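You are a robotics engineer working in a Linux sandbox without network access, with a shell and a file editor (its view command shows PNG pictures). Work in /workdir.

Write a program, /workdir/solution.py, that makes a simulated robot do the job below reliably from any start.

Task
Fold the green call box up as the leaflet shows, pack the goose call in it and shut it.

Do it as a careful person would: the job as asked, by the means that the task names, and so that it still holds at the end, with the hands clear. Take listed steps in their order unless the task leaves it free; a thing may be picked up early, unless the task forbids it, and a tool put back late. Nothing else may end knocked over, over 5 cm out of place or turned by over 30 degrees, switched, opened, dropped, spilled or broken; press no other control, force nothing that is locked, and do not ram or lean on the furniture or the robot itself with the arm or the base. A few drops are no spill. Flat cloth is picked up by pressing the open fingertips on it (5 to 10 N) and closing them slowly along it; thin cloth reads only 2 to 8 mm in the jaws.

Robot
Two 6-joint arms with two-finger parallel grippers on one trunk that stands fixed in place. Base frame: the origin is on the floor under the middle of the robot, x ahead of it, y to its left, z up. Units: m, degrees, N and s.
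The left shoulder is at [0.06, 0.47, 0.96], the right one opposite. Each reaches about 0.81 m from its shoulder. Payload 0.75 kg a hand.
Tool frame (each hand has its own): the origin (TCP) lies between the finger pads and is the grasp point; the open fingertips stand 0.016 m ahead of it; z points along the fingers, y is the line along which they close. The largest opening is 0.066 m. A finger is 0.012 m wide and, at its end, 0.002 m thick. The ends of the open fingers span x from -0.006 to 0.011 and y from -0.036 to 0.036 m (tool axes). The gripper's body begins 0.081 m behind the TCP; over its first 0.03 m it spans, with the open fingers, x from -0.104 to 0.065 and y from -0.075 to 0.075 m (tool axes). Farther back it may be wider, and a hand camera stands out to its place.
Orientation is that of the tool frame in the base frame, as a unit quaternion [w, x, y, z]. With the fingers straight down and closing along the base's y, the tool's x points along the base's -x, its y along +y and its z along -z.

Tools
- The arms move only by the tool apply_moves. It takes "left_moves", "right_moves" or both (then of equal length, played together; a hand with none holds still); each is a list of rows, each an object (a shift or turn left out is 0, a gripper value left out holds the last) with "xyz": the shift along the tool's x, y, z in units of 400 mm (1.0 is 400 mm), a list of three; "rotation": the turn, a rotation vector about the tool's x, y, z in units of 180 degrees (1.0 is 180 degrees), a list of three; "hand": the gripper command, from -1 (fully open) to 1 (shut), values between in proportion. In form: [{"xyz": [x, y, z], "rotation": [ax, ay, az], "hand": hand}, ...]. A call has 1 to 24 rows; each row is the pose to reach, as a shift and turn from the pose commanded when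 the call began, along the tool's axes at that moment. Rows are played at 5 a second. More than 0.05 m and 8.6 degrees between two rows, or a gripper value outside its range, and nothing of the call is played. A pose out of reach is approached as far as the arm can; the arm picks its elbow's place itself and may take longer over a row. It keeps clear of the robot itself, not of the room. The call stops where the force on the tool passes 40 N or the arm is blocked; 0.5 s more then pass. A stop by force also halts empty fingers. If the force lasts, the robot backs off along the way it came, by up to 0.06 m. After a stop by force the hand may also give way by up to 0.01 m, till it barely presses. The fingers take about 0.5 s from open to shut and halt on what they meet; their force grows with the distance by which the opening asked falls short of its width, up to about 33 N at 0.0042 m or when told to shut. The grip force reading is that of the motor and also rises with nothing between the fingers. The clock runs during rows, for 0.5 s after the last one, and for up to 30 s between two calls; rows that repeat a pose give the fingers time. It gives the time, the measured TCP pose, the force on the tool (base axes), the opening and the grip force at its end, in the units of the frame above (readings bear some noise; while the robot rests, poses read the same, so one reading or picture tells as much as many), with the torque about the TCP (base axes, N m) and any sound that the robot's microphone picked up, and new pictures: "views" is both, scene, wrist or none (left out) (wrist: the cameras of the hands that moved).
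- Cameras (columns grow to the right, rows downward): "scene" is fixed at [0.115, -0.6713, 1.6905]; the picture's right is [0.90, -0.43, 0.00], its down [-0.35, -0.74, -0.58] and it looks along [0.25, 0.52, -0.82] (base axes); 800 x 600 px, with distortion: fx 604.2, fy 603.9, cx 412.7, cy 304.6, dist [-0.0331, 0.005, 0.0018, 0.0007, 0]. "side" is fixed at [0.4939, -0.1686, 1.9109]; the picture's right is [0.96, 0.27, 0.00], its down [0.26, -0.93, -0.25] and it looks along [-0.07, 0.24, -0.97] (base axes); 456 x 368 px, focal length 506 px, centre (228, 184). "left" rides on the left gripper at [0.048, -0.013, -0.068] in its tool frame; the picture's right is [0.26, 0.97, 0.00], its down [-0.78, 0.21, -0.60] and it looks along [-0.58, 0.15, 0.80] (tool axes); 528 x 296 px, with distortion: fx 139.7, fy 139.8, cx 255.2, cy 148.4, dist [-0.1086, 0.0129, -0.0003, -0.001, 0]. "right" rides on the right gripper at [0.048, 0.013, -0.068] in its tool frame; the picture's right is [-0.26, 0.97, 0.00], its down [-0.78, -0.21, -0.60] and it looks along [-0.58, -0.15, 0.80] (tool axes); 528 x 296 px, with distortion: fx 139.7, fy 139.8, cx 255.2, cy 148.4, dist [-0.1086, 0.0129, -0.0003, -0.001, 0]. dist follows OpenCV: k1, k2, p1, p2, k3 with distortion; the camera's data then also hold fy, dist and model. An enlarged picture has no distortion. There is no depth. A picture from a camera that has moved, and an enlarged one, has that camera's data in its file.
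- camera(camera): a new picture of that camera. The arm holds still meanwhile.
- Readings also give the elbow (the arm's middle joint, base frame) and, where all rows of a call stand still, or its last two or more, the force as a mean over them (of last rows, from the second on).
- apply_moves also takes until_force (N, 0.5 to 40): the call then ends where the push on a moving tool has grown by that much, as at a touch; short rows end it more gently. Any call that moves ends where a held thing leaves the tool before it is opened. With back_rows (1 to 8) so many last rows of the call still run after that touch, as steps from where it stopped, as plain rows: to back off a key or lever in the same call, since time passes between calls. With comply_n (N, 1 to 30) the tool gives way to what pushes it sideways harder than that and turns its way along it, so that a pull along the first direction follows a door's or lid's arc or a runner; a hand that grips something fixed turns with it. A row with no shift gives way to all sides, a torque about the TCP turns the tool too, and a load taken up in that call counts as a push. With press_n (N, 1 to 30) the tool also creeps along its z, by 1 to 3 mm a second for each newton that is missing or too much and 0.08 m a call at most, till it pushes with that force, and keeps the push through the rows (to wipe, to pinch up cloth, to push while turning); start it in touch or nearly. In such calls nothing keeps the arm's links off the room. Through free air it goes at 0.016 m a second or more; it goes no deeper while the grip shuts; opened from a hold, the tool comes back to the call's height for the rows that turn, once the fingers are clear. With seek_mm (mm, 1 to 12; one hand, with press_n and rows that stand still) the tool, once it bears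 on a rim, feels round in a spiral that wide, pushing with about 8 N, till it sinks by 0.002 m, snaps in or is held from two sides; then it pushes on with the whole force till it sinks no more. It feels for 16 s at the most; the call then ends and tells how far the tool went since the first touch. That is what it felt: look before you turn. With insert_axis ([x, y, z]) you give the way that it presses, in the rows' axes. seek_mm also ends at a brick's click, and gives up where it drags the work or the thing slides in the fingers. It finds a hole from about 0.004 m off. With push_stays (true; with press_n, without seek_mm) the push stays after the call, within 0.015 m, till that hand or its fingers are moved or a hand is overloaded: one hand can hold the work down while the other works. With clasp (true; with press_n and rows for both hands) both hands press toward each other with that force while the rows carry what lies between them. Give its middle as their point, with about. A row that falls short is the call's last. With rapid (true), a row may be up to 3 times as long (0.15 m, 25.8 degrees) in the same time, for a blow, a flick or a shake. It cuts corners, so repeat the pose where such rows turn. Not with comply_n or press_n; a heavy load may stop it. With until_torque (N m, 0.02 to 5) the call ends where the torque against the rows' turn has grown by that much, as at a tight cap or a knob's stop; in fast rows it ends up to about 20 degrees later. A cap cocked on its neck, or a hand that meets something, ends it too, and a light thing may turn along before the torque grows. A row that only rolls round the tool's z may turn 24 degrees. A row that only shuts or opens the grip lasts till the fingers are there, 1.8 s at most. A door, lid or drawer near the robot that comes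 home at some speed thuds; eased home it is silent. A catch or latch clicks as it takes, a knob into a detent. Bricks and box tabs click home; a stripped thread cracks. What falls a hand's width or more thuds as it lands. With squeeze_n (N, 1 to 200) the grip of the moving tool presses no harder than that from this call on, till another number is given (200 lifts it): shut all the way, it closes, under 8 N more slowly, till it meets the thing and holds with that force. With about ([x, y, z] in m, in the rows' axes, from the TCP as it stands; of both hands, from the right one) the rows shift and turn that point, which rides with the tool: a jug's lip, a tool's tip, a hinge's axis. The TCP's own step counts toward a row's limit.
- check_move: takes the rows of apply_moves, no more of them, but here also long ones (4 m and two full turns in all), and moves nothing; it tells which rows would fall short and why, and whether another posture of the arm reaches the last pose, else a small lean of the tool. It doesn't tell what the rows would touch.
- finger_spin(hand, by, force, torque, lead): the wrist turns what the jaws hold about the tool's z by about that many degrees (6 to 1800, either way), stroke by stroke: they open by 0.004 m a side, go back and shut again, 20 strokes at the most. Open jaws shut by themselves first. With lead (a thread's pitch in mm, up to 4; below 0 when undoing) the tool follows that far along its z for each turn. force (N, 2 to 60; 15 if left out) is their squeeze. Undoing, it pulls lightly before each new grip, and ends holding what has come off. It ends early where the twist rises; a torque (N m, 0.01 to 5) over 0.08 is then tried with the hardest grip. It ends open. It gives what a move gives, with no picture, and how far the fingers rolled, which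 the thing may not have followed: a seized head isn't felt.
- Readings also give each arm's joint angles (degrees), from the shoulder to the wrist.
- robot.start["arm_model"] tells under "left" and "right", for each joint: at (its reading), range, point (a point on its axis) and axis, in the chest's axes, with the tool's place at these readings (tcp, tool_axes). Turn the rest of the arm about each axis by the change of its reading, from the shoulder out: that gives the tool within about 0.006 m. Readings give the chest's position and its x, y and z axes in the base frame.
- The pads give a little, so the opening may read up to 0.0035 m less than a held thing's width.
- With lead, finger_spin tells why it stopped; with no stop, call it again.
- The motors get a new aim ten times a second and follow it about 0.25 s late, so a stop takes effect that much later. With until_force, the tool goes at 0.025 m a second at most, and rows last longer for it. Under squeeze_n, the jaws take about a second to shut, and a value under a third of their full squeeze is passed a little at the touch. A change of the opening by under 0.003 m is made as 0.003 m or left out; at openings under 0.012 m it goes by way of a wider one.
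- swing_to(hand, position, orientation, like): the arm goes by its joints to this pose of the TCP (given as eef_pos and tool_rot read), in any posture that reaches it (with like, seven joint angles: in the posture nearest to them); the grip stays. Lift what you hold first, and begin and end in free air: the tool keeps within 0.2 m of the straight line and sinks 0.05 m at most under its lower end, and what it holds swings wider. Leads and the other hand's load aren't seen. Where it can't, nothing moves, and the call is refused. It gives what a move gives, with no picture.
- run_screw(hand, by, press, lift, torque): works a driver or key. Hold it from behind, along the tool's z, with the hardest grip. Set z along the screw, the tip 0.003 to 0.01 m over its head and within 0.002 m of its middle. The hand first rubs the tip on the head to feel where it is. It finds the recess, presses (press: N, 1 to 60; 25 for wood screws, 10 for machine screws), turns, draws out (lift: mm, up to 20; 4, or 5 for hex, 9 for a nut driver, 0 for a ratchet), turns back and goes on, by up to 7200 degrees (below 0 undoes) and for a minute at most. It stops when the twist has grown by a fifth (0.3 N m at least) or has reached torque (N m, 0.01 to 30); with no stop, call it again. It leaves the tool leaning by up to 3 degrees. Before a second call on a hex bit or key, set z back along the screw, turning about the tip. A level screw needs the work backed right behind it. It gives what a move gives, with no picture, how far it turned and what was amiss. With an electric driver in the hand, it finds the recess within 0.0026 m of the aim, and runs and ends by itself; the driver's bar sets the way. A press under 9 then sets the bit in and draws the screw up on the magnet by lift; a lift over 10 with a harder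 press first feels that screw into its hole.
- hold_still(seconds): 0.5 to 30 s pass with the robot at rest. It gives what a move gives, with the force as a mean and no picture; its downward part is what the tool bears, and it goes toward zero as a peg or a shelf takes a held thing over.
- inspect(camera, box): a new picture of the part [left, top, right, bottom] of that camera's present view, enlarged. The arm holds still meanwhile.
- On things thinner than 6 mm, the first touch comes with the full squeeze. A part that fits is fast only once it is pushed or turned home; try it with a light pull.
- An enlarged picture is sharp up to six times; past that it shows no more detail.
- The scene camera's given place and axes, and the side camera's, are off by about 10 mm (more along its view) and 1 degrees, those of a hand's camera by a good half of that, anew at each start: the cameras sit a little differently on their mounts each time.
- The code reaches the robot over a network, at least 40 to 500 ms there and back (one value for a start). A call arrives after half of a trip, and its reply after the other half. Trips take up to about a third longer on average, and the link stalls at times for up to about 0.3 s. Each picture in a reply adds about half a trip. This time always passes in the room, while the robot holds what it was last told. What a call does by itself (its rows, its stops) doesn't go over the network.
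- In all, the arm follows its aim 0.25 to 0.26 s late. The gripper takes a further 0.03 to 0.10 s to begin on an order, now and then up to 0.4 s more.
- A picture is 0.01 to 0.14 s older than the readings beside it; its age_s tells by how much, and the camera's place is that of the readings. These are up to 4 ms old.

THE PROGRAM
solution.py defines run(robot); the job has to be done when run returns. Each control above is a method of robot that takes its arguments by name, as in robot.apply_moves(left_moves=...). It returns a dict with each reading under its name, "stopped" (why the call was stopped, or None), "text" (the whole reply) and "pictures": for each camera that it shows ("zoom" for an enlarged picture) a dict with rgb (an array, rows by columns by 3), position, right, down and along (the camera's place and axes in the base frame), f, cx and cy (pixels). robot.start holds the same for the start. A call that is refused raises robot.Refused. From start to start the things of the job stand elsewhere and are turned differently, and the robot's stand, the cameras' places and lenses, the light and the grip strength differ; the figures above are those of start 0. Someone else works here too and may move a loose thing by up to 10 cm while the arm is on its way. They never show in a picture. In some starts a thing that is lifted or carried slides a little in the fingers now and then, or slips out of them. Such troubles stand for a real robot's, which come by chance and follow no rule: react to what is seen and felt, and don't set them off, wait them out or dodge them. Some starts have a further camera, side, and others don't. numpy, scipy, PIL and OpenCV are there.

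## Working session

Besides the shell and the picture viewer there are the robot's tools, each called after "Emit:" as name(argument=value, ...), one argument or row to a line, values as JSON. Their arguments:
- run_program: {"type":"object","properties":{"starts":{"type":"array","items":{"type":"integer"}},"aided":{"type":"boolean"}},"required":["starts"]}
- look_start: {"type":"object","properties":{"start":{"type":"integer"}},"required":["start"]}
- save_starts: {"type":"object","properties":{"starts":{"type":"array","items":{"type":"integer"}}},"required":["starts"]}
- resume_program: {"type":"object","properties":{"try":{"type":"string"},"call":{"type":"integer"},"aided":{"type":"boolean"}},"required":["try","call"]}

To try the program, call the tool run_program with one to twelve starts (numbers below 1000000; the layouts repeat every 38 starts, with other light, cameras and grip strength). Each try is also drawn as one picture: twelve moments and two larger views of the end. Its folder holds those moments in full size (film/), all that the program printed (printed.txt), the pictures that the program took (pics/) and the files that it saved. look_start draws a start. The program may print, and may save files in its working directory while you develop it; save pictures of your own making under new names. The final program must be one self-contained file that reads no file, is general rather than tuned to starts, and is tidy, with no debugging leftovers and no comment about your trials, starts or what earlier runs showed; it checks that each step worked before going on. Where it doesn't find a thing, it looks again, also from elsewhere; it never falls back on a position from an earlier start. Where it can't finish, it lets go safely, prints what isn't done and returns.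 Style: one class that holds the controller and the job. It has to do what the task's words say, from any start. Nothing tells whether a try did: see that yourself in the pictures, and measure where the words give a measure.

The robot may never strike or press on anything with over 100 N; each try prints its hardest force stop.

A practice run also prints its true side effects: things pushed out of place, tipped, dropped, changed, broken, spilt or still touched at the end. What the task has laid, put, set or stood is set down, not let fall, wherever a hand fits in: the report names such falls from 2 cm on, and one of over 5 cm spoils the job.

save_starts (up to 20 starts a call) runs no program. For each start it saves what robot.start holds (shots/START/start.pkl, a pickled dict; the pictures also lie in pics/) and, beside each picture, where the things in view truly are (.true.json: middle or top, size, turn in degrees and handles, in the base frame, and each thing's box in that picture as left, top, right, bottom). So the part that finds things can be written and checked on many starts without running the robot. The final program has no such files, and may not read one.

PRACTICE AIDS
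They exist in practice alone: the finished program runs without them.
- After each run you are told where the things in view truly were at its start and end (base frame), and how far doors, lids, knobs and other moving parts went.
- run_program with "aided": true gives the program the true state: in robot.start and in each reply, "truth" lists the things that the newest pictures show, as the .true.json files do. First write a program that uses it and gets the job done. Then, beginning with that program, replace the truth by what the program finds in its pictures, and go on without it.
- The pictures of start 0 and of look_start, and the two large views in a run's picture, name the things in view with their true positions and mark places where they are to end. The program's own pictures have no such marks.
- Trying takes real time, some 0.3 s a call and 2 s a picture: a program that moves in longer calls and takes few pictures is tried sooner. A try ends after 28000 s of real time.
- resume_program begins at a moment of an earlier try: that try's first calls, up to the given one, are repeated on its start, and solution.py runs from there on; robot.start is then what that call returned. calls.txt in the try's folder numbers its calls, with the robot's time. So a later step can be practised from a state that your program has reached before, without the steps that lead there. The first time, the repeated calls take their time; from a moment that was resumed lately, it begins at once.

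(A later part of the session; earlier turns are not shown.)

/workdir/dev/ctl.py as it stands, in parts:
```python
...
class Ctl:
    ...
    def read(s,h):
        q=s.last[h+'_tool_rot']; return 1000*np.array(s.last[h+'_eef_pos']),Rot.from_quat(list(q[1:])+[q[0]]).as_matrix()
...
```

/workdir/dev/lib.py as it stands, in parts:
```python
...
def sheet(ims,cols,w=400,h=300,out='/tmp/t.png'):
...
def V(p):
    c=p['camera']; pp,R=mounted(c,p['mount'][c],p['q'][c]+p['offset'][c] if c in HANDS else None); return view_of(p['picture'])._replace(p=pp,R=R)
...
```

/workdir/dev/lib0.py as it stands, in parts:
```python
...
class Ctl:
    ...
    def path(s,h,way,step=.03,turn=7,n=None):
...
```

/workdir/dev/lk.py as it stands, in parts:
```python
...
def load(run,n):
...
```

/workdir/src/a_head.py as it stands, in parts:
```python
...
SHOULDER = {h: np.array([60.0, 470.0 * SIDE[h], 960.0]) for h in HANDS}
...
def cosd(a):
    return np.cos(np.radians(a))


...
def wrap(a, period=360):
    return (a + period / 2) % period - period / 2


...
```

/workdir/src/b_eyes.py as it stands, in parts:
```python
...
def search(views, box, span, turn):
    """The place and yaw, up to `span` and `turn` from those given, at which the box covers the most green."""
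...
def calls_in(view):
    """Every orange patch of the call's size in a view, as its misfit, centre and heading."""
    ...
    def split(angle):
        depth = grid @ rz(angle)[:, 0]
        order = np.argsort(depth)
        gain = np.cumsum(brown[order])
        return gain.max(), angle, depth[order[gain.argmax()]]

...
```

```bash
cd /workdir && cat dev/hook.py dev/s9.py dev/mk.py dev/lib.py dev/w.py dev/sum.sh dev/ed.py; ls runs/085_start103 runs/085_start103/film
```

```text
# ------------------------------------------------------------------ development harness
import pickle, time, base64, zlib
_out=open('out.txt','w')
def say(*a): print(*a,file=_out,flush=True)
def fmt(v,k=0): return '['+' '.join('%.*f'%(k,x) for x in v)+']'
SHORT={'front wall':'F','back wall':'B','lid':'Lid','tuck flap':'T'}
for _a in('left','right'):
    for _n,_k in(('front ear','fe'),('back ear','be'),('outer wall','o'),('wall top','t'),('inner wall','i'),('lid wing','w')): SHORT[_a+' '+_n]=_a[0].upper()+_k
def truth_of(r): return {t['name']:t for t in r.get('truth',[])}
class Dev(BoxPacker):
    SKIP=('robot','reply','log','marks','shown','pics','rows')
    def __init__(s,robot):
        super().__init__(robot); s.n=0; s.rows={}; s.pics=[]; s.T={}; s.fing={}; s.log=[]; s.marks={}; s.shown={}; s.cams={k:{a:(b if a!='rgb' else b.shape) for a,b in v.items()} for k,v in robot.start.get('pictures',{}).items()}
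        global STATE,MARK; STATE=MARK=None
        if STATES and (DRY or robot.start['time']>5): _,MARK,STATE=min(STATES,key=lambda e:0 if DRY else np.abs(np.array(e[0])-s.key()).sum())
        if STATE: s.__dict__.update(pickle.loads(zlib.decompress(base64.b64decode(STATE)))); s.goal={h:Pose(*g) for h,g in s.goal.items()}
    def key(s): return [*s.reply['left_eef_pos'],*s.reply['right_eef_pos'],s.reply['time']/1000]
    def mark(s,name):
        d={k:v for k,v in s.__dict__.items() if k not in s.SKIP}; d['goal']={h:tuple(g) for h,g in s.goal.items()}
        s.marks[name]=(s.n,pickle.dumps(d),s.key()); pickle.dump(s.marks,open('marks.pkl','wb')); say('==',name,'call',s.n,'t=%.0f'%s.reply['time'])
    def local(s,h):
        P=s.pose(h); return rz(s.yaw).T@(P.p+P.R@[2.5,s.fing.get(h,0)*s.goal[h].gap/2,16]-s.origin)*[1,SIDE[h],1]
    def call(s,name,**k):
        r=super().call(name,**k); s.n+=1
        s.log.append((s.n,name,{a:b for a,b in k.items() if not a.endswith('moves')},{a:b for a,b in r.items() if a!='pictures'},dict(s.command),{h:tuple(g) for h,g in s.goal.items()},dict(offset=dict(s.offset),box=dict(s.box),moves={a:b for a,b in k.items() if a.endswith('moves')},where=[f.name for f in __import__('traceback').extract_stack()][-8:])))
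        s.T.update(truth_of(r))
        if name=='camera' and not DRY: s.pics.append(dict(n=s.n,camera=k['camera'],picture=r['pictures'][k['camera']],q={h:s.joints(h) for h in HANDS},offset=dict(s.offset),mount=dict(s.mount),box=dict(s.box),truth=dict(s.T),after=list(s.marks)[-1:] ))
        if name in('apply_moves','hold_still','swing_to'):
            o='#%d'%s.n
            for h in HANDS:
                if h+'_moves' in k:
                    P=s.pose(h); g=s.goal[h]; e=rz(s.yaw).T@(P.p-g.p)*[1,SIDE[h],1]
                    o+=' %s%s e%s'%(h[0].upper(),fmt(s.local(h)),fmt(e))
                    if g.gap<12: o+=' g%.1f'%s.gap(h)
                    if np.linalg.norm(r[h+'_wrist_force'])>FMIN: o+=' F'+fmt(rz(s.yaw).T@r[h+'_wrist_force']*[1,SIDE[h],1])
            T=truth_of(r); now={SHORT[n[15:]]:round(t['now']) for n,t in sorted(T.items()) if 'now' in t}
            b=T.get('green call box')
            if b: now['box']=(*[round(1000*x) for x in b['centre']],round(b['yaw']+90))+((b['tilt'],) if b['tilt'] else ())
            b=T.get('goose call')
            if b: now['call']=(*[round(1000*x) for x in b['centre']],round(b['yaw']))+((b['tilt'],) if b['tilt'] else ())
            o+=' |'+''.join(' %s=%s'%(a,str(v).replace(' ','')) for a,v in now.items() if s.shown.get(a,0)!=v); s.shown.update(now)
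            extra=[l[:110] for l in r['text'].split('\n') if l and not l.startswith(('time','left','right','chest','stops so far'))]
            say(o,*[l[:170] for l in extra])
        return r
    def tip(s,hand,point,R,gap=0.,finger=0,*a,**k):
        s.fing[hand]=finger*SIDE[hand]; return super().tip(hand,point,R,gap,finger,*a,**k)
    def true_box(s):
        b=s.T['green call box']; s.expect(1000*np.array(b['centre']),b['yaw']+90); s.box.update({n[15:].replace('wall top','top').replace(' wall','').replace('lid wing','wing').replace('tuck ',''):t['now'] for n,t in s.T.items() if 'now' in t})
    def off(s):
        b=s.T.get('green call box')
        if b and not DRY: say('  seen-true',fmt([s.box['x']-1000*b['centre'][0],s.box['y']-1000*b['centre'][1],wrap(s.yaw-b['yaw']-90)],1))
    def snap(s,cam='scene',size=520,at=(0,0,50)):
        if DRY: return
        c=s.cams[cam]; d=(s.origin+at)/1000-c['position']; z=d@c['along']
        u=c['cx']+c['f']*(d@c['right'])/z; v=c['cy']+c['f']*(d@c['down'])/z; w=c['f']*size/z/2000
        H,W=c['rgb'][:2]; hh=w*H/W; u=np.clip(u,w,W-w); v=np.clip(v,hh,H-hh)
        return s.call('inspect',camera=cam,box=[int(u-w),int(v-hh),int(u+w),int(v+hh)])
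    def done(s): pickle.dump(s.log,open('log.pkl','wb')); pickle.dump(s.pics,open('pics.pkl','wb'))
DRY=False; FMIN=20
NAMES='cal room parked walls faced earsL earsR sideL sideR wingL wings flap packed shut'.split()
FITS=[]; _fit=fit
def fit(*a,**k): r=_fit(*a,**k); FITS.append(r[1]); return r
EDGE=[]; _te=table_edge
def table_edge(v): r=_te(v); EDGE[:]=[round(float(np.degrees(np.arctan2(r[0][1],r[0][0])))),round(float(r[1]))]; return r
class Dev2(Dev):
    def look(c,**k):
        FITS.clear()
        try: BoxPacker.look(c,**k)
        except Trouble: say('  look 0.00 [] {}'); raise
        if DRY:
            if 'flap' in k and 'front' in k and c.box['back']<20: c.box.update(**({'lid':8} if c.box['front']>5 else {'front':25}))
            return
        c.agreed=max(FITS)
        if not c.T: say('  look %.2f [] {}'%c.agreed); say('  SEEN',{n:round(a) for n,a in c.box.items() if k.get(n) or n in('x','y','yaw')}); return
        seen=dict(c.box); c.true_box(); true=dict(c.box); c.box=seen
        d={n:seen[n]-true[n] for n in seen}
        say('  look %.2f'%c.agreed,fmt([d['x'],d['y'],wrap(d['yaw'])],1),{n:(round(seen[n]),round(true[n])) for n in list(PANELS)[1:] if abs(d[n])>5})
        if np.hypot(d['x'],d['y'])>9: say('LOOKOFF%.0f'%np.hypot(d['x'],d['y']))
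    def bears(c,h):
        say('  bears %.1f'%((c.pose(h).p-c.goal[h].p)@unit(c.goal[h].push))); return DRY or super().bears(h)
    def loosen(c): super().loosen(); c.mark('loose')
    def withdraw(c): say('WITHDRAW'); super().withdraw()
    def steps(c):
        S=super().steps(); c.names={id(s[1]):n for s,n in zip(S,NAMES)}
        return S[([None]+NAMES).index({'loose':'parked'}.get(MARK,MARK)):NAMES.index(UNTIL or 'shut')+1]
    def attempt(c,work,check):
        n=c.names[id(work)]; ok=super().attempt(work,check) or DRY
        if n=='cal': say('offset',*[fmt(c.offset[h],2) for h in HANDS]); c.off()
        if n=='room': say('  places',fmt(c.place['ears']-PLACES['ears']),fmt(c.place['call']),EDGE)
        if ok: c.mark(n)
        else:
            say('FAILED-'+n); c.mark('failed'+n); c.fails=getattr(c,'fails',0)+1
            if c.fails>=FAILS: raise SystemError('enough')
        return ok
def run(robot):
    global FMIN; FMIN=16
    c=Dev2(robot)
    if NOSIDE and not STATE: c.mount.pop('side')
    try: c.run()
    except SystemError: pass
    finally: c.done()
def _tab(c,h):
    if DRY or not c.T: return
    o,t,i=(c.T.get('green call box %s %s'%(h,n),{'now':0})['now'] for n in('outer wall','wall top','inner wall')); say('  tab t%.0f i%.0f'%(t,i))
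def _press(c,h): _tab(c,h); BoxPacker.press_side(c,h)
Dev2.press_side=_press

LAYOUTS={0: [377, 205], 1: [288, 68], 2: [263, 156], 3: [311, 82], 4: [356, 152], 5: [363, 3], 6: [315, 46], 7: [353, 168], 8: [348, 35], 9: [337, 189], 10: [337, 61], 11: [317, 86], 12: [292, 61], 13: [351, 120], 14: [331, 33], 15: [230, 50], 16: [281, 174], 17: [299, 61], 18: [241, 40], 19: [374, 97], 20: [311, 158], 21: [341, 29], 22: [331, 133], 23: [291, -22], 24: [340, 93], 25: [295, 186], 26: [296, 186], 27: [355, 160], 28: [337, 190], 29: [322, 83], 30: [371, 125], 31: [324, 154], 32: [313, 112], 33: [280, 81], 34: [296, 15], 35: [382, 51], 36: [306, 215], 37: [259, 116]}
def layout_of(robot):
    b=truth_of(robot.start).get('green call box')
    return min(LAYOUTS,key=lambda n:np.hypot(*(1000*np.array(b['centre'][:2])-LAYOUTS[n]))) if b else None
_on_flap=on_flap
def _shut(c):
    global on_flap
    if INJ.get(layout_of(c.robot))=='shut' and not getattr(c,'missed',0):
        c.missed=1; say('INJECT'); on_flap=lambda lid,flap,r:_on_flap(lid,min(flap,72),r)
    try: BoxPacker.shut_lid(c)
    finally: on_flap=_on_flap
Dev2.shut_lid=_shut
import os,sys,pickle,base64,zlib,glob
# mk.py exp.py [run:mark ...]: solution.py = src + harness + experiment
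src=''.join(open(f).read() for f in sorted(glob.glob('src/*.py')) if 'z_' not in f)+open('dev/hook.py').read()
states=[]
for a in sys.argv[2:]:
    at=None
    if '@' in a: a,at=a.split('@'); at=int(at)
    run,mark=a.split(':'); run=sorted(glob.glob('runs/'+run+'*'))[0]; n,d=pickle.load(open(run+'/marks.pkl','rb'))[mark][:2]
    m=pickle.load(open(run+'/marks.pkl','rb'))[mark]
    if len(m)>2: key=m[2]
    else:
        r=[l[3] for l in pickle.load(open(run+'/log.pkl','rb')) if l[0]<=n and 'left_eef_pos' in l[3]][-1]; key=[*r['left_eef_pos'],*r['right_eef_pos'],r['time']/1000]
    if at:
        l=[l for l in pickle.load(open(run+'/log.pkl','rb')) if l[0]==at][0]; D=pickle.loads(d); D.update(command=l[4],goal=l[5],box=l[6]['box'],n=at); d=pickle.dumps(D); n=at; r=l[3]; key=[*r['left_eef_pos'],*r['right_eef_pos'],r['time']/1000]
    states.append((list(map(float,key)),mark,base64.b64encode(zlib.compress(d)).decode())); print('resume',run[5:],'call',n)
src+='STATES=%r\nUNTIL=%r\nFAILS=%d\n'%(states,os.environ.get('U'),int(os.environ.get('F',99)))
src+='INJ=%s\n'%os.environ.get('INJ','{}')
src+='NOSIDE=%s\n'%os.environ.get('NS',0)
open('solution.py','w').write(src+open('dev/'+sys.argv[1]).read())
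import glob,pickle,json,time,sys,os
exec(''.join(open(f).read() for f in sorted(glob.glob('/workdir/src/*.py')) if 'z_' not in f))
np.set_printoptions(precision=1,suppress=True,linewidth=200)
def draw(view,rgb,box,k=2,crop=True):
    im=cv2.resize(np.asarray(rgb)[...,::-1].copy(),None,fx=k,fy=k,interpolation=cv2.INTER_CUBIC)
    P,_,N=folded(box); px=project(view,seen_side(view,P,N)); q=(px+.5)*k-.5
    for i in range(len(RIMS)): cv2.polylines(im,[np.round(16*q[OWNER==i]).astype(np.int32)],True,(255,0,255),1,cv2.LINE_AA,4)
    i,p,_,_=edges(view,box,2)
    for u in (p+.5)*k-.5: cv2.circle(im,tuple(np.round(u).astype(int)),1,(0,255,255),-1)
    if crop:
        lo=np.clip(q.min(0)-25,0,None).astype(int); hi=np.clip(q.max(0)+25,lo+20,None).astype(int); im=im[lo[1]:hi[1],lo[0]:hi[0]]
    return im
def sheet(ims,cols,w=400,h=300,out='/tmp/t.png'):
    T=[]
    for im in ims:
        t=np.zeros((h,w,3),np.uint8)
        if im.size:
            k=min(w/im.shape[1],h/im.shape[0]); im=cv2.resize(im,(max(1,int(im.shape[1]*k)),max(1,int(im.shape[0]*k))),interpolation=cv2.INTER_AREA); t[:im.shape[0],:im.shape[1]]=im
        T.append(t)
    while len(T)%cols: T.append(0*T[0])
    cv2.imwrite(out,np.vstack([np.hstack(T[i:i+cols]) for i in range(0,len(T),cols)]))
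def V(p):
    c=p['camera']; pp,R=mounted(c,p['mount'][c],p['q'][c]+p['offset'][c] if c in HANDS else None); return view_of(p['picture'])._replace(p=pp,R=R)
def key(n): return n[15:].replace('wall top','top').replace(' wall','').replace('lid wing','wing').replace('tuck ','')
def true_state(T):
    b=T['green call box']; s={**FLAT,'x':1000*b['centre'][0],'y':1000*b['centre'][1],'z':TABLE,'yaw':b['yaw']+90}
    s.update({key(n):t['now'] for n,t in T.items() if 'now' in t}); return s
# w.py RUN function [count]: the log lines of the calls made inside a function
exec(open('/workdir/dev/lib.py').read())
run=sorted(glob.glob('runs/'+sys.argv[1]+'*'))[0]; L=pickle.load(open(run+'/log.pkl','rb')); lines={int(l.split()[0][1:]):l.strip() for l in open(run+'/out.txt') if l[0]=='#'}
out=[lines[l[0]][:200] for l in L if set(sys.argv[2].split(','))&set(l[6]['where']) and l[0] in lines]
print('\n'.join(out[:int(sys.argv[3])] if len(sys.argv)>3 else out))
#!/bin/bash
# one line per step of each run of a batch
for r in runs/$1*; do echo "$r"; python3 - $r <<'P'
import sys,re
st={};line=[];shown={}
for l in open(sys.argv[1]+'/out.txt'):
    if l.startswith('#'):
        for k,v in re.findall(r' (\w+)=(\S+)',l.split('|',1)[1]): st[k]=v
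        n=l.split()[0]
        if 'stopped' in l: line.append(n+('SLIP' if 'left the tool' in l else 'stop'))
        if 'heard' in l: line.append(n+l.split('heard:')[1].split()[0])
        if 'out of reach' in l: line.append(n+'reach')
    elif l.startswith('=='):
        d=' '.join('%s=%s'%(k,v) for k,v in st.items() if shown.get(k,'0')!=v and (k in('box','call') or abs(int(v)-int(shown.get(k,0)))>3)); shown.update({k:v for k,v in st.items() if ' %s='%k in ' '+d})
        w=l.split(); print(' ',w[1],w[3],d,*line); line=[]
    elif l.startswith('  look'):
        m=re.match(r'  look (\S+) (\[.*?\]) (.*)',l); big={k:v for k,v in eval(m[3]).items() if abs(v[0]-v[1])>(22 if 'ear' in k else 9)}
        if float(m[1])<.9 or big: line.append('look%s%s'%(m[1],str(big).replace(' ','') if big else ''))
    elif not l.startswith(('offset','  seen')): line.append(l.strip()[:100])
print('  END',' '.join('%s=%s'%(k,v) for k,v in st.items() if shown.get(k,'0')!=v and (k in('box','call') or abs(int(v)-int(shown.get(k,0)))>3)),*line)
P
grep -h "Trouble\|Error\|Not done" $r/printed.txt | tail -1; done
import os
def _f(f): return f if os.path.exists(f) else '/workdir/src/'+f
def sub(f,a,b):
    f=_f(f); s=open(f).read(); assert s.count(a)==1,(f,a,s.count(a)); open(f,'w').write(s.replace(a,b))
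def cut(f,a,b,new):
    f=_f(f); s=open(f).read(); i=s.index(a); j=s.index(b,i) if b else len(s); open(f,'w').write(s[:i]+new+s[j:])
runs/085_start103:
calls.txt
film
film.png
log.pkl
marks.pkl
out.txt
pics
pics.pkl
printed.txt
solution.py

runs/085_start103/film:
00_0s.png
01_29s.png
02_61s.png
03_97s.png
04_140s.png
05_184s.png
06_267s.png
07_370s.png
08_473s.png
09_544s.png
10_627s.png
11_675s.png
```

```bash
cd /workdir && cat > /tmp/a.py <<'E'
exec(open('/workdir/dev/lib.py').read())
P=pickle.load(open('runs/085_start103/pics.pkl','rb'))
ims=[]
for p in P[-8:]:
    v=V(p); print(p['n'],p['camera'],[(round(m,1),c,round(h)) for m,c,h in calls_in(v)], p['truth']['goose call']['centre'],p['truth']['goose call']['yaw'])
    im=np.asarray(p['picture']['rgb'])[...,::-1].copy()
    ims.append(im); m=im.copy(); m[v.orange>0]=(255,0,255); ims.append(m)
sheet(ims[-12:],4,480,270)
E
python3 /tmp/a.py; tail -20 runs/085_start103/out.txt
```

```text
291 right [(np.float64(171.6), array([635.6, 358.4, 756. ]), 77), (np.float64(9.5), array([ 667.9, -168.9,  756. ]), -177), (np.float64(100.7), array([ 783.3, -514.2,  756. ]), 108)] [0.666, -0.172, 0.756] -178.0
293 right [(np.float64(21.2), array([ 675.8, -167.9,  756. ]), -177)] [0.666, -0.172, 0.756] -178.0
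300 right [(np.float64(165.5), array([636.1, 361.4, 756. ]), 77), (np.float64(95.6), array([ 785.8, -514.3,  756. ]), 108)] [0.54, -0.188, 0.756] -91.0
302 right [(np.float64(52.0), array([ 316.4, -214.7,  756. ]), 77), (np.float64(65.6), array([ 709.1, -569.7,  756. ]), 128), (np.float64(120.9), array([ 571.1, -506.8,  756. ]), 104)] [0.54, -0.188, 0.756] -91.0
304 right [(np.float64(38.1), array([ 302.2, -168.5,  756. ]), 76)] [0.54, -0.188, 0.756] -91.0
306 right [(np.float64(76.9), array([ 520. , -185.2,  756. ]), 78)] [0.54, -0.188, 0.756] -91.0
308 right [(np.float64(90.7), array([ 535.9, -270.8,  756. ]), 126)] [0.54, -0.188, 0.756] -91.0
310 right [(np.float64(46.5), array([ 734.4, -568.3,  756. ]), 144)] [0.54, -0.188, 0.756] -91.0
#294 R[304 210 8] e[1 -0 0] g31.1 F[-23 13 5] |
#295 R[159 210 19] e[-0 2 -2] g31.1 | call=(538,-189,768,-91,1)
#296 R[160 209 7] e[2 1 -0] g31.1 | call=(540,-188,756,-91,1)
#297 R[160 210 98] e[2 1 1] | call=(540,-188,756,-91)
#298 L[-41 338 204] e[-1 -1 0] |
#299 R[115 261 161] e[1 0 -1] |
#301 R[3 314 244] e[1 0 -0] |
#303 R[-14 228 222] e[-1 -0 -0] |
#305 R[-20 239 259] e[1 1 1] |
#307 R[-2 145 196] e[2 0 1] |
#309 R[-48 328 246] e[0 1 0] |
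WITHDRAW
#311 |
#312 L[-42 339 333] e[0 0 1] |
#313 |
#314 R[-60 315 374] e[1 1 1] |
#315 L[-41 340 207] e[-0 1 3] |
#316 |
#317 R[-45 419 205] e[0 -2 1] |
#318 |
```

View /tmp/t.png

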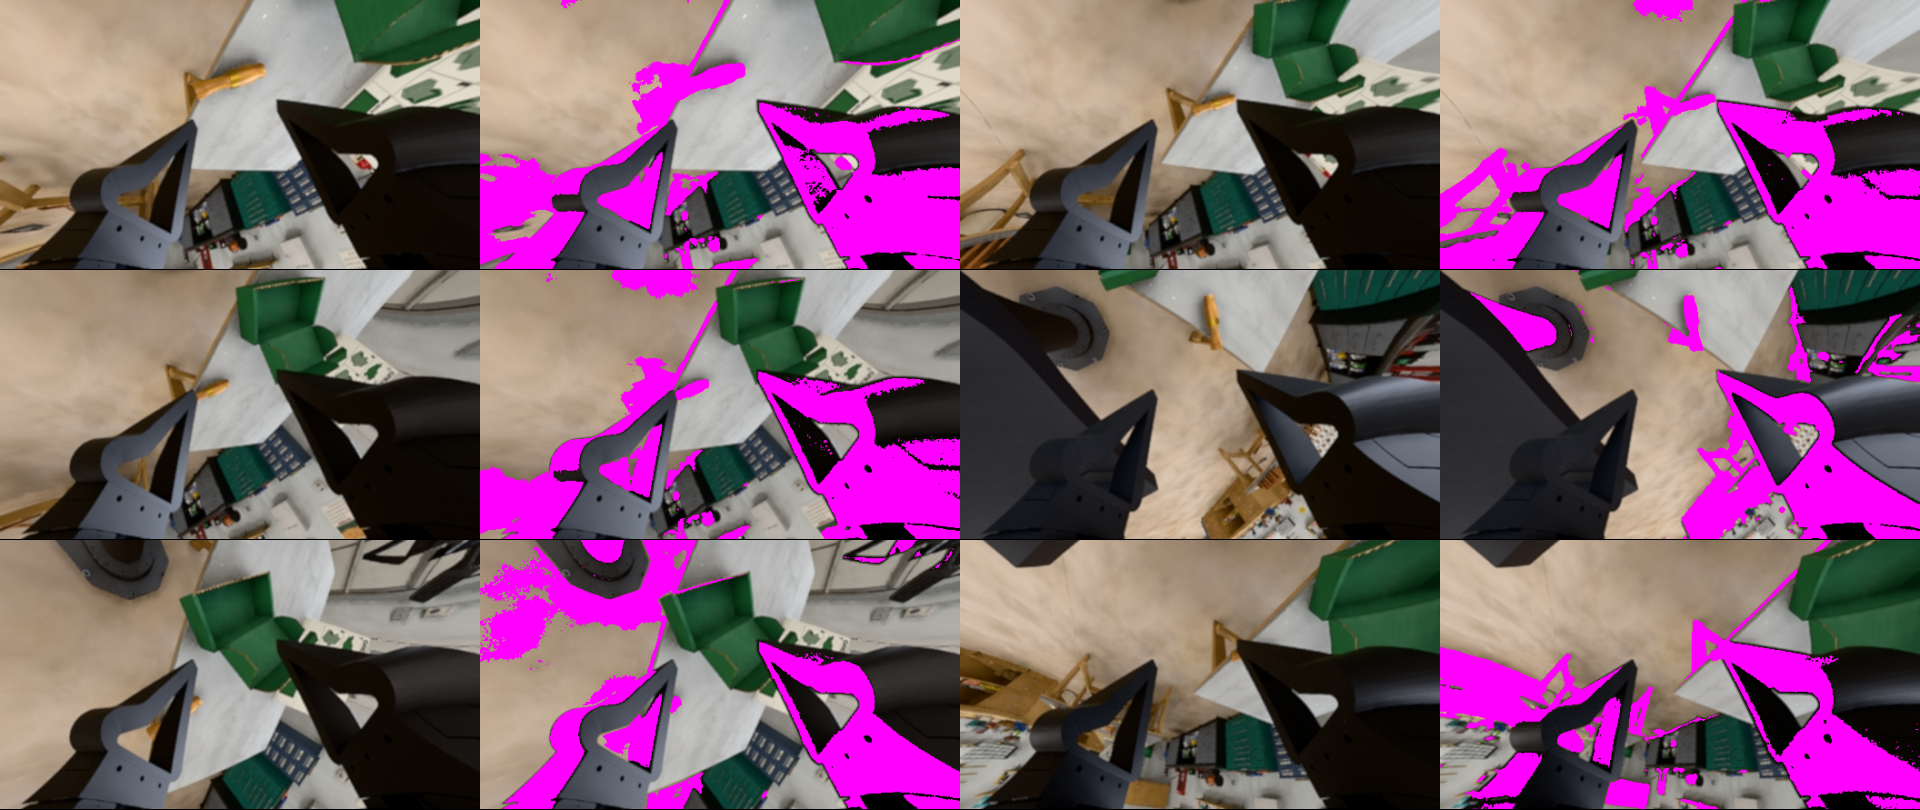

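```bash
cd /workdir && ls shots | head -50 | tr '\n' ' '; ls shots/0; cat > /tmp/a.py <<'E'
exec(open('/workdir/dev/lib.py').read())
rows=[]
for n in range(38):
    f=sorted(glob.glob('shots/%d/*.true.json'%n)+glob.glob('shots/%d/pics/*.true.json'%n))
    T={}
    for g in f:
        d=json.load(open(g)); d=d if isinstance(d,list) else d.get('things',d)
        T.update({t['name']:t for t in d})
    c=T['goose call']; p=1000*np.array(c['centre']); d=p-SHOULDER['right']
    rad=np.degrees(np.arctan2(d[1],d[0]))
    rows.append((np.hypot(*d[:2]),n,p[:2],c['yaw'],wrap(c['yaw']-rad,180),p[0]-66*abs(cosd(c['yaw']))>545))
for r in sorted(rows,key=lambda r:-r[0]): print('%d L%d %s yaw %d rel %d'%r[:5],'STAYS' if r[5] else '')
import re
for r in sorted(glob.glob('runs/0[5-9]*')):
    if not os.path.exists(r+'/log.pkl'): continue
    last=None
    for l in open(r+'/out.txt'):
        m=re.search(r'call=\(([-\d]+),([-\d]+),(\d+),([-\d]+)',l)
        if m:
            now=np.array(list(map(int,m.groups())))
            if last is not None and np.hypot(*(now-last)[:2])>25 and ' g3' not in l and ' g2' not in l and abs(now[2]-756)<2 and abs(last[2]-756)<2: print(r,l.split()[0],last,now,round(np.hypot(*(now-last)[:2])))
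            last=now
E
python3 /tmp/a.py
```

```text
0 1 10 11 12 13 14 15 16 17 18 19 2 20 21 22 23 24 25 26 27 28 29 3 30 31 32 33 34 35 36 37 4 5 6 7 8 9 pics
start.pkl
675 L27 [ 666. -172.] yaw -178 rel -24 STAYS
631 L30 [ 577. -108.] yaw 175 rel -39 
625 L36 [458.  12.] yaw 174 rel -56 
618 L31 [ 556. -100.] yaw -138 rel 5 
598 L11 [ 582. -177.] yaw -105 rel 45 STAYS
596 L0 [513. -82.] yaw -123 rel 16 
584 L24 [ 525. -116.] yaw 21 rel -16 
579 L16 [433. -27.] yaw 57 rel 7 
546 L13 [ 479. -119.] yaw -165 rel -24 
534 L19 [ 503. -171.] yaw 124 rel 89 
534 L7 [ 483. -144.] yaw 145 rel -72 
532 L9 [398. -58.] yaw 23 rel -27 
528 L37 [420. -83.] yaw 38 rel -9 
525 L12 [ 472. -143.] yaw -78 rel 63 
518 L1 [ 491. -181.] yaw -64 rel 82 
489 L3 [ 415. -133.] yaw 36 rel -7 
459 L5 [ 444. -218.] yaw 47 rel 13 
447 L4 [ 412. -194.] yaw 89 rel 50 
443 L32 [ 404. -190.] yaw 104 rel 64 
443 L18 [ 410. -198.] yaw -129 rel 13 
429 L28 [ 369. -172.] yaw -25 rel -68 
428 L26 [ 349. -154.] yaw -178 rel -45 
421 L25 [ 404. -226.] yaw -167 rel -22 
419 L8 [ 434. -280.] yaw -23 rel -49 
413 L35 [ 388. -218.] yaw 138 rel -79 
411 L6 [ 402. -242.] yaw -56 rel -89 
405 L29 [ 374. -213.] yaw 178 rel -41 
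405 L2 [ 381. -222.] yaw -96 rel 46 
402 L33 [ 325. -167.] yaw 109 rel 60 
396 L34 [ 409. -281.] yaw -86 rel 65 
395 L21 [ 399. -267.] yaw -81 rel 68 
377 L22 [ 328. -204.] yaw 64 rel 19 
366 L20 [ 351. -247.] yaw 133 rel -84 
352 L14 [ 357. -281.] yaw -60 rel 87 
347 L17 [ 377. -327.] yaw -126 rel 29 
341 L10 [ 384. -362.] yaw 85 rel 66 
331 L15 [ 315. -258.] yaw -122 rel 18 
317 L23 [ 361. -369.] yaw 69 rel 50 
runs/059_start45 #315 [ 582 -275  756   90] [ 522 -256  756   90] 63
runs/072_start48 #49 [ 384 -362  756   85] [ 364 -280  756  124] 84
runs/073_start51 #345 [ 585 -273  756  -90] [ 521 -235  756  -87] 74
runs/075_start56 #333 [ 580 -268  756  -89] [ 573 -351  756  -96] 83
runs/075_start57 #352 [ 579 -282  756   90] [ 512 -323  756   88] 79
runs/076_start64 #51 [ 349 -154  756 -178] [ 286 -100  756 -174] 83
runs/076_start66 #319 [396  19 756 -77] [357 -99 756   0] 124
runs/077_start72 #49 [ 409 -281  756  -86] [ 329 -266  756  -86] 81
runs/077_start74 #49 [458  12 756 174] [467 -51 756 175] 64
runs/080_start92 #47 [433 -27 756  57] [404 -93 756 102] 72
runs/085_start102 #307 [ 579 -279  756  -91] [ 656 -259  756  -91] 80
runs/085_start106 #316 [ 576 -272  756  -90] [ 613 -333  756 -109] 71
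runs/085_start107 #53 [ 556 -100  756 -138] [ 584 -151  756 -142] 58
```

```bash
cd /workdir && cat > /tmp/a.py <<'E'
exec(open('/workdir/dev/lib.py').read())
# gather pictures taken for the call, and scene pictures of surveys
out=[]
for r in sorted(glob.glob('runs/07[5-9]*')+glob.glob('runs/08*')):
    if not os.path.exists(r+'/pics.pkl'): continue
    P=pickle.load(open(r+'/pics.pkl','rb')); L={l[0]:l for l in pickle.load(open(r+'/log.pkl','rb'))}
    sc=[p for p in P if p['camera']=='scene' and p['after']]
    for p in P:
        w=L[p['n']][6]['where']
        kind='find' if 'find_call' in w else 'take' if 'take_call' in w else 'scene' if sc and (p is sc[0] or p is sc[-2 if len(sc)>1 else 0]) else None
        if kind and 'goose call' in p['truth']: out.append((r[5:],kind,p))
pickle.dump(out,open('/tmp/callpics.pkl','wb')); print(len(out))
for r,kind,p in out:
    if kind!='scene': continue
    t=p['truth']['goose call']; c=1000*np.array(t['centre']); f=calls_in(V(p))
    b=min(f,key=lambda x:x[0],default=None)
    print(r,p['after'],c, (round(b[0]),b[1]-c) if b else None)
E
python3 /tmp/a.py | head -80
```

```text
435
075_start55 ['parked'] [ 576. -276.  756.] (24, array([-0.2,  0. ,  0. ]))
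075_start55 ['sideR'] [ 576. -276.  756.] (24, array([-0.1,  0. ,  0. ]))
075_start56 ['parked'] [ 580. -268.  756.] (35, array([-2.3,  2.9,  0. ]))
075_start56 ['sideR'] [ 580. -268.  756.] (35, array([-2.3,  2.9,  0. ]))
075_start57 ['parked'] [ 579. -282.  756.] (34, array([-4.8,  6.8,  0. ]))
075_start57 ['wingR'] [ 579. -282.  756.] (53, array([-1.4, -1.6,  0. ]))
075_start58 ['parked'] [ 580. -272.  756.] (18, array([-4.9,  0.9,  0. ]))
075_start58 ['wingR'] [ 580. -272.  756.] (18, array([-4.8,  0.9,  0. ]))
075_start59 ['parked'] [ 577. -277.  756.] (10, array([-17.7,   4.9,   0. ]))
075_start59 ['sideR'] [ 577. -277.  756.] (9, array([-17.6,   4.9,   0. ]))
075_start60 ['parked'] [ 580. -280.  756.] (12, array([-4.9,  6.7,  0. ]))
075_start60 ['sideR'] [ 580. -280.  756.] (12, array([-4.8,  6.6,  0. ]))
075_start61 ['parked'] [ 577. -272.  756.] (147, array([-217. , -121.6,    0. ]))
075_start61 ['wingR'] [ 577. -272.  756.] None
075_start62 ['parked'] [ 580. -270.  756.] (25, array([-1.2, -1.9,  0. ]))
075_start62 ['sideR'] [ 580. -270.  756.] (23, array([ -18.2, -310.3,    0. ]))
076_start63 ['parked'] [ 579. -276.  756.] (26, array([-5.5, -3.2,  0. ]))
076_start63 ['sideR'] [ 579. -276.  756.] (26, array([-5.5, -3.2,  0. ]))
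076_start64 ['parked'] [ 575. -279.  756.] (54, array([  3.8, -23.4,   0. ]))
076_start64 ['sideR'] [ 575. -279.  756.] None
076_start66 ['parked'] [ 572. -268.  756.] (101, array([-171.8, -305.6,    0. ]))
076_start66 ['failedshut'] [ 357. -101.  756.] (63, array([-14. ,  22.4,   0. ]))
076_start67 ['parked'] [ 581. -260.  756.] (18, array([-3.1,  2. ,  0. ]))
076_start67 ['sideR'] [ 581. -260.  756.] (18, array([-3.3,  2. ,  0. ]))
076_start68 ['parked'] [ 576. -275.  756.] None
076_start68 ['failedshut'] [ 365. -100.  756.] (54, array([-10. ,   0.1,   0. ]))
076_start69 ['parked'] [ 582. -268.  756.] (13, array([-3.2, -1.8,  0. ]))
076_start69 ['failedshut'] [384.  12. 759.] None
076_start70 ['parked'] [ 577. -274.  756.] (24, array([0.7, 0.2, 0. ]))
076_start70 ['failedshut'] [385.   1. 759.] None
076_start71 ['parked'] [ 581. -274.  756.] (18, array([-3.1,  1. ,  0. ]))
076_start71 ['failedshut'] [401.   5. 759.] None
077_start72 ['parked'] [ 578. -266.  756.] (23, array([ 1.3, -7. ,  0. ]))
077_start72 ['flap'] [ 578. -266.  756.] (81, array([  2.9, -37.6,   0. ]))
077_start73 ['parked'] [ 571. -206.  756.] (15, array([35.4, 60.9,  0. ]))
077_start73 ['failedwingL'] [ 572. -204.  756.] (94, array([36.2, 96.9,  0. ]))
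077_start74 ['parked'] [ 586. -276.  756.] None
077_start74 ['failedwingL'] [ 586. -276.  756.] None
077_start75 ['parked'] [ 575. -282.  756.] None
077_start75 ['failedwingL'] [ 575. -282.  756.] None
077_start76 ['parked'] [ 577. -269.  756.] (185, array([-361. , -204.7,    0. ]))
077_start76 ['flap'] [ 577. -269.  756.] (118, array([-5. , 35.5,  0. ]))
077_start77 ['parked'] [ 577. -274.  756.] (34, array([ 2.5, -9.6,  0. ]))
077_start77 ['failedwingL'] [ 577. -274.  756.] (25, array([-3.8,  3.4,  0. ]))
077_start78 ['parked'] [ 578. -274.  756.] None
077_start78 ['failedwingL'] [ 578. -274.  756.] None
077_start79 ['parked'] [ 581. -272.  756.] (18, array([0.1, 0.9, 0. ]))
077_start79 ['failedwingL'] [ 581. -272.  756.] (29, array([0.8, 0.7, 0. ]))
078_start80 ['parked'] [ 577. -281.  756.] (21, array([-0.8,  9. ,  0. ]))
078_start80 ['flap'] [355.   5. 759.] (30, array([-1., 19., -3.]))
078_start81 ['parked'] [ 576. -278.  756.] (15, array([1.8, 3.8, 0. ]))
078_start81 ['flap'] [361.   9. 759.] (22, array([  0.3, -10.4,  -3. ]))
078_start82 ['parked'] [ 580. -273.  756.] (7, array([-4.,  1.,  0.]))
078_start82 ['flap'] [356.  16. 759.] (13, array([-4.2,  3.8, -3. ]))
078_start83 ['parked'] [ 582. -275.  756.] (7, array([-4.9, -0. ,  0. ]))
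078_start83 ['flap'] [358.  10. 759.] (7, array([ 1.1,  9.8, -3. ]))
078_start84 ['parked'] [ 578. -263.  756.] (23, array([ 8.5, 10. ,  0. ]))
078_start84 ['flap'] [360.  13. 759.] (72, array([ 165.9, -573.3,   -3. ]))
078_start85 ['parked'] [ 575. -271.  756.] (16, array([5.4, 1. , 0. ]))
078_start85 ['flap'] [356.   9. 759.] (106, array([ 189.1, -550.4,   -3. ]))
080_start86 ['parked'] [ 583. -275.  756.] (8, array([-6.9,  4.9,  0. ]))
080_start86 ['flap'] [364.   7. 759.] (19, array([-6.7, -9.7, -3. ]))
080_start87 ['parked'] [ 582. -177.  756.] (16, array([-0.3, -2.9,  0. ]))
080_start87 ['wingL'] [ 582. -177.  756.] (116, array([12.9, 15.1,  0. ]))
080_start88 ['parked'] [ 586. -274.  756.] (51, array([-6.1, 19.7,  0. ]))
080_start88 ['flap'] [363.  11. 759.] (11, array([-4.7,  8.1, -3. ]))
080_start90 ['parked'] [ 583. -274.  756.] (82, array([-382.6,  511.8,    0. ]))
080_start90 ['packed'] [ 264. -162.  759.] (140, array([-64.3, 373.9,  -3. ]))
080_start91 ['parked'] [ 582. -272.  756.] (8, array([-5.9, -3. ,  0. ]))
080_start91 ['flap'] [360.  12. 759.] None
080_start92 ['parked'] [ 575. -282.  756.] None
080_start92 ['flap'] [362.   7. 759.] (35, array([  2.9, -15.3,  -3. ]))
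080_start93 ['parked'] [ 575. -275.  756.] (24, array([ 1.4, -3.1,  0. ]))
080_start93 ['flap'] [358.  13. 759.] None
080_start94 ['parked'] [ 582. -268.  756.] None
080_start94 ['flap'] [356.  12. 759.] (33, array([-5. ,  9.2, -3. ]))
080_start96 ['parked'] [ 585. -268.  756.] (15, array([-5.4,  2.9,  0. ]))
080_start96 ['flap'] [364.  15. 759.] (40, array([-2., 29., -3.]))
080_start97 ['parked'] [ 576. -276.  756.] (15, array([2.6, 2.4, 0. ]))
```

```bash
cd /workdir && cat > /tmp/a.py <<'E'
exec(open('/workdir/dev/lib.py').read())
out=pickle.load(open('/tmp/callpics.pkl','rb'))
TH=(0,0.06,0.12,0.2)
stat={t:[] for t in TH}
for r,kind,p in out:
    if kind=='scene': continue
    t=p['truth']['goose call']; c=1000*np.array(t['centre']); v=V(p); row=[]
    for th in TH:
        rgbish=v._replace(orange=v.orange-th)
        f=calls_in(rgbish); b=min(f,key=lambda x:x[0],default=(999,c*0,0))
        row.append((b[0],np.hypot(*(b[1]-c)[:2]))); stat[th].append(row[-1])
    if row[0][0]>20 or any(m<25 and e>12 for m,e in row): print(r,kind,p['n'],c,' '.join('%3d/%-3d'%x for x in row))
for th in TH:
    s=np.array(stat[th]); ok=s[:,0]<22; print(th,len(s),ok.sum(),np.percentile(s[ok,1],[50,90,100]))
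E
python3 /tmp/a.py | head -80
```

```text
075_start57 take 48 [ 503. -171.  756.]  14/12   12/12    9/12    5/11 
075_start57 take 351 [ 579. -282.  756.]  14/13   12/12   10/12   73/28 
075_start57 take 357 [ 512. -323.  756.]  14/12   13/12   10/11    6/11 
075_start57 find 364 [382.   2. 759.]  20/9    19/9    19/9    79/34 
075_start58 find 46 [ 351. -247.  756.]  20/2    18/2    14/2    16/3  
075_start60 find 46 [ 328. -204.  756.]  24/4    21/4    18/4    15/4  
075_start60 take 298 [ 580. -280.  756.]  13/13   11/14    7/13   73/27 
075_start62 find 46 [ 525. -116.  756.]  41/10   18/5    19/4   999/537
076_start63 find 347 [403.  43. 787.] 999/405  83/640 999/405 999/405
076_start63 find 349 [403.  43. 787.]  80/511  96/42  118/41  118/43 
076_start63 find 351 [403.  43. 787.]  81/32   78/34   75/36   98/38 
076_start63 find 353 [403.  43. 787.] 999/405  54/652 999/405 999/405
076_start63 find 355 [403.  43. 787.]  76/18   64/24   63/27   95/27 
076_start63 find 357 [403.  43. 787.]  62/650  58/647  91/46   89/51 
076_start64 find 46 [ 349. -154.  756.]  44/20   44/20   43/19  999/381
076_start64 find 54 [ 286. -100.  756.]  51/24   51/23   50/23   55/22 
076_start64 find 56 [ 286. -100.  756.]  58/380  52/512 999/302 999/302
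076_start64 find 58 [ 286. -100.  756.]  65/570  96/40  999/302 999/302
076_start64 find 68 [ 575. -279.  756.]  12/12   11/13    9/13  999/639
076_start66 find 46 [ 369. -172.  756.]  22/7    19/7    16/7    16/7  
076_start66 take 50 [ 369. -172.  756.]  12/12    9/12    8/11  161/383
076_start66 find 56 [ 572. -268.  756.]  13/12    9/12    5/12   14/10 
076_start66 find 301 [ 572. -268.  756.]  13/12    8/12    5/12   13/9  
076_start66 take 303 [ 572. -268.  756.]   7/15    7/14    4/14  999/631
076_start68 find 46 [ 576. -109.  756.]  20/5    25/4    31/4   999/586
076_start69 find 46 [ 556. -100.  756.]  46/5    56/24   58/25  999/564
076_start71 find 46 [ 325. -167.  756.]  25/1    25/1    25/0    28/1  
077_start72 find 52 [ 329. -266.  756.]  20/0    18/0    16/0   999/423
077_start74 take 54 [467. -51. 756.]  15/13   12/13   10/12    9/13 
077_start74 find 62 [ 586. -276.  756.]  17/11   13/10    8/10   19/13 
077_start75 find 46 [420. -83. 756.]  14/14   11/14    7/13   78/25 
077_start75 take 48 [420. -83. 756.]  13/14   11/14    9/14  999/428
077_start75 find 54 [ 575. -282.  756.]  18/15   12/16   12/15  999/640
078_start80 find 311 [ 577. -281.  756.]  14/12   11/12    9/12   15/11 
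078_start80 take 313 [ 577. -281.  756.]  12/16   10/15   10/15  999/641
078_start85 take 48 [398. -58. 756.]  12/13    9/13    8/13  999/402
080_start86 take 312 [ 583. -275.  756.]  14/12   12/12    9/11  999/644
080_start87 find 44 [ 582. -177.  756.]  21/8    17/9    20/9    28/9  
080_start91 find 44 [ 315. -258.  756.]  27/4    23/4    19/4   999/407
080_start92 take 46 [433. -27. 756.]  13/13   11/13    9/12  999/433
080_start92 take 52 [404. -93. 756.]  14/13   10/12    8/12  999/414
080_start92 take 304 [ 575. -282.  756.]  12/13    8/13    8/13  999/640
080_start95 take 46 [ 503. -171.  756.]  13/12   11/12    8/12  999/531
080_start95 take 302 [ 582. -279.  756.]  16/12   12/12   10/13  999/645
080_start96 find 44 [ 351. -247.  756.]  20/3    16/3    14/3    15/4  
085_start100 find 295 [360.  11. 759.]  20/7    19/7    17/6    81/39 
085_start102 find 48 [ 349. -154.  756.]  33/15   31/15   31/14   35/13 
085_start102 find 58 [ 579. -279.  756.]  12/13   10/13    7/12   13/11 
085_start102 find 304 [ 579. -279.  756.]  12/14   10/13    6/13   14/12 
085_start102 take 306 [ 579. -279.  756.]   9/15    9/15    4/15  999/642
085_start102 find 311 [ 656. -259.  756.]  15/15    9/14   13/13   22/13 
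085_start103 take 293 [ 666. -172.  756.]  21/10   20/10   21/9    25/8  
085_start103 find 300 [ 540. -188.  756.]  95/408  79/414  38/440  50/10 
085_start103 find 302 [ 540. -188.  756.]  51/225 103/331 999/571 103/66 
085_start103 find 304 [ 540. -188.  756.]  38/238  39/17   43/17   28/431
085_start103 find 306 [ 540. -188.  756.]  76/20   68/19   62/19  999/571
085_start103 find 308 [ 540. -188.  756.]  90/82  999/571 999/571 999/571
085_start103 find 310 [ 540. -188.  756.]  46/427  35/430  14/437  50/97 
085_start104 find 48 [ 369. -172.  756.]  17/432  15/10   13/10  999/407
085_start104 take 50 [ 369. -172.  756.] 999/407 999/407  95/329  75/344
085_start104 find 53 [ 369. -172.  756.]  87/21   83/21   76/21  111/36 
085_start104 find 63 [ 571. -269.  756.]  11/14    6/13    6/13   16/12 
085_start104 find 331 [ 571. -269.  756.]  10/13   10/13    6/13   14/12 
085_start104 take 333 [ 571. -269.  756.]  11/14    9/15    4/14  999/631
085_start106 find 48 [ 576. -109.  756.]  20/4    25/2    32/0   999/586
085_start107 find 48 [ 556. -100.  756.]  46/18   47/19   51/19  999/564
085_start109 find 48 [ 325. -167.  756.]  64/17   65/17   65/17  999/365
085_start109 find 50 [ 325. -167.  756.]  21/0    18/0    15/0    20/3  
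085_start98 find 48 [ 328. -204.  756.]  25/7    22/8    19/7   999/386
085_start98 take 301 [ 580. -280.  756.]  11/12   10/12    8/12   74/28 
0 333 305 [  6.4  12.1 432.5]
0.06 333 306 [ 6.3 11.5 16.1]
0.12 333 308 [  6.2  11.3 437.9]
0.2 333 109 [ 6.5 11.4 13.2]
```

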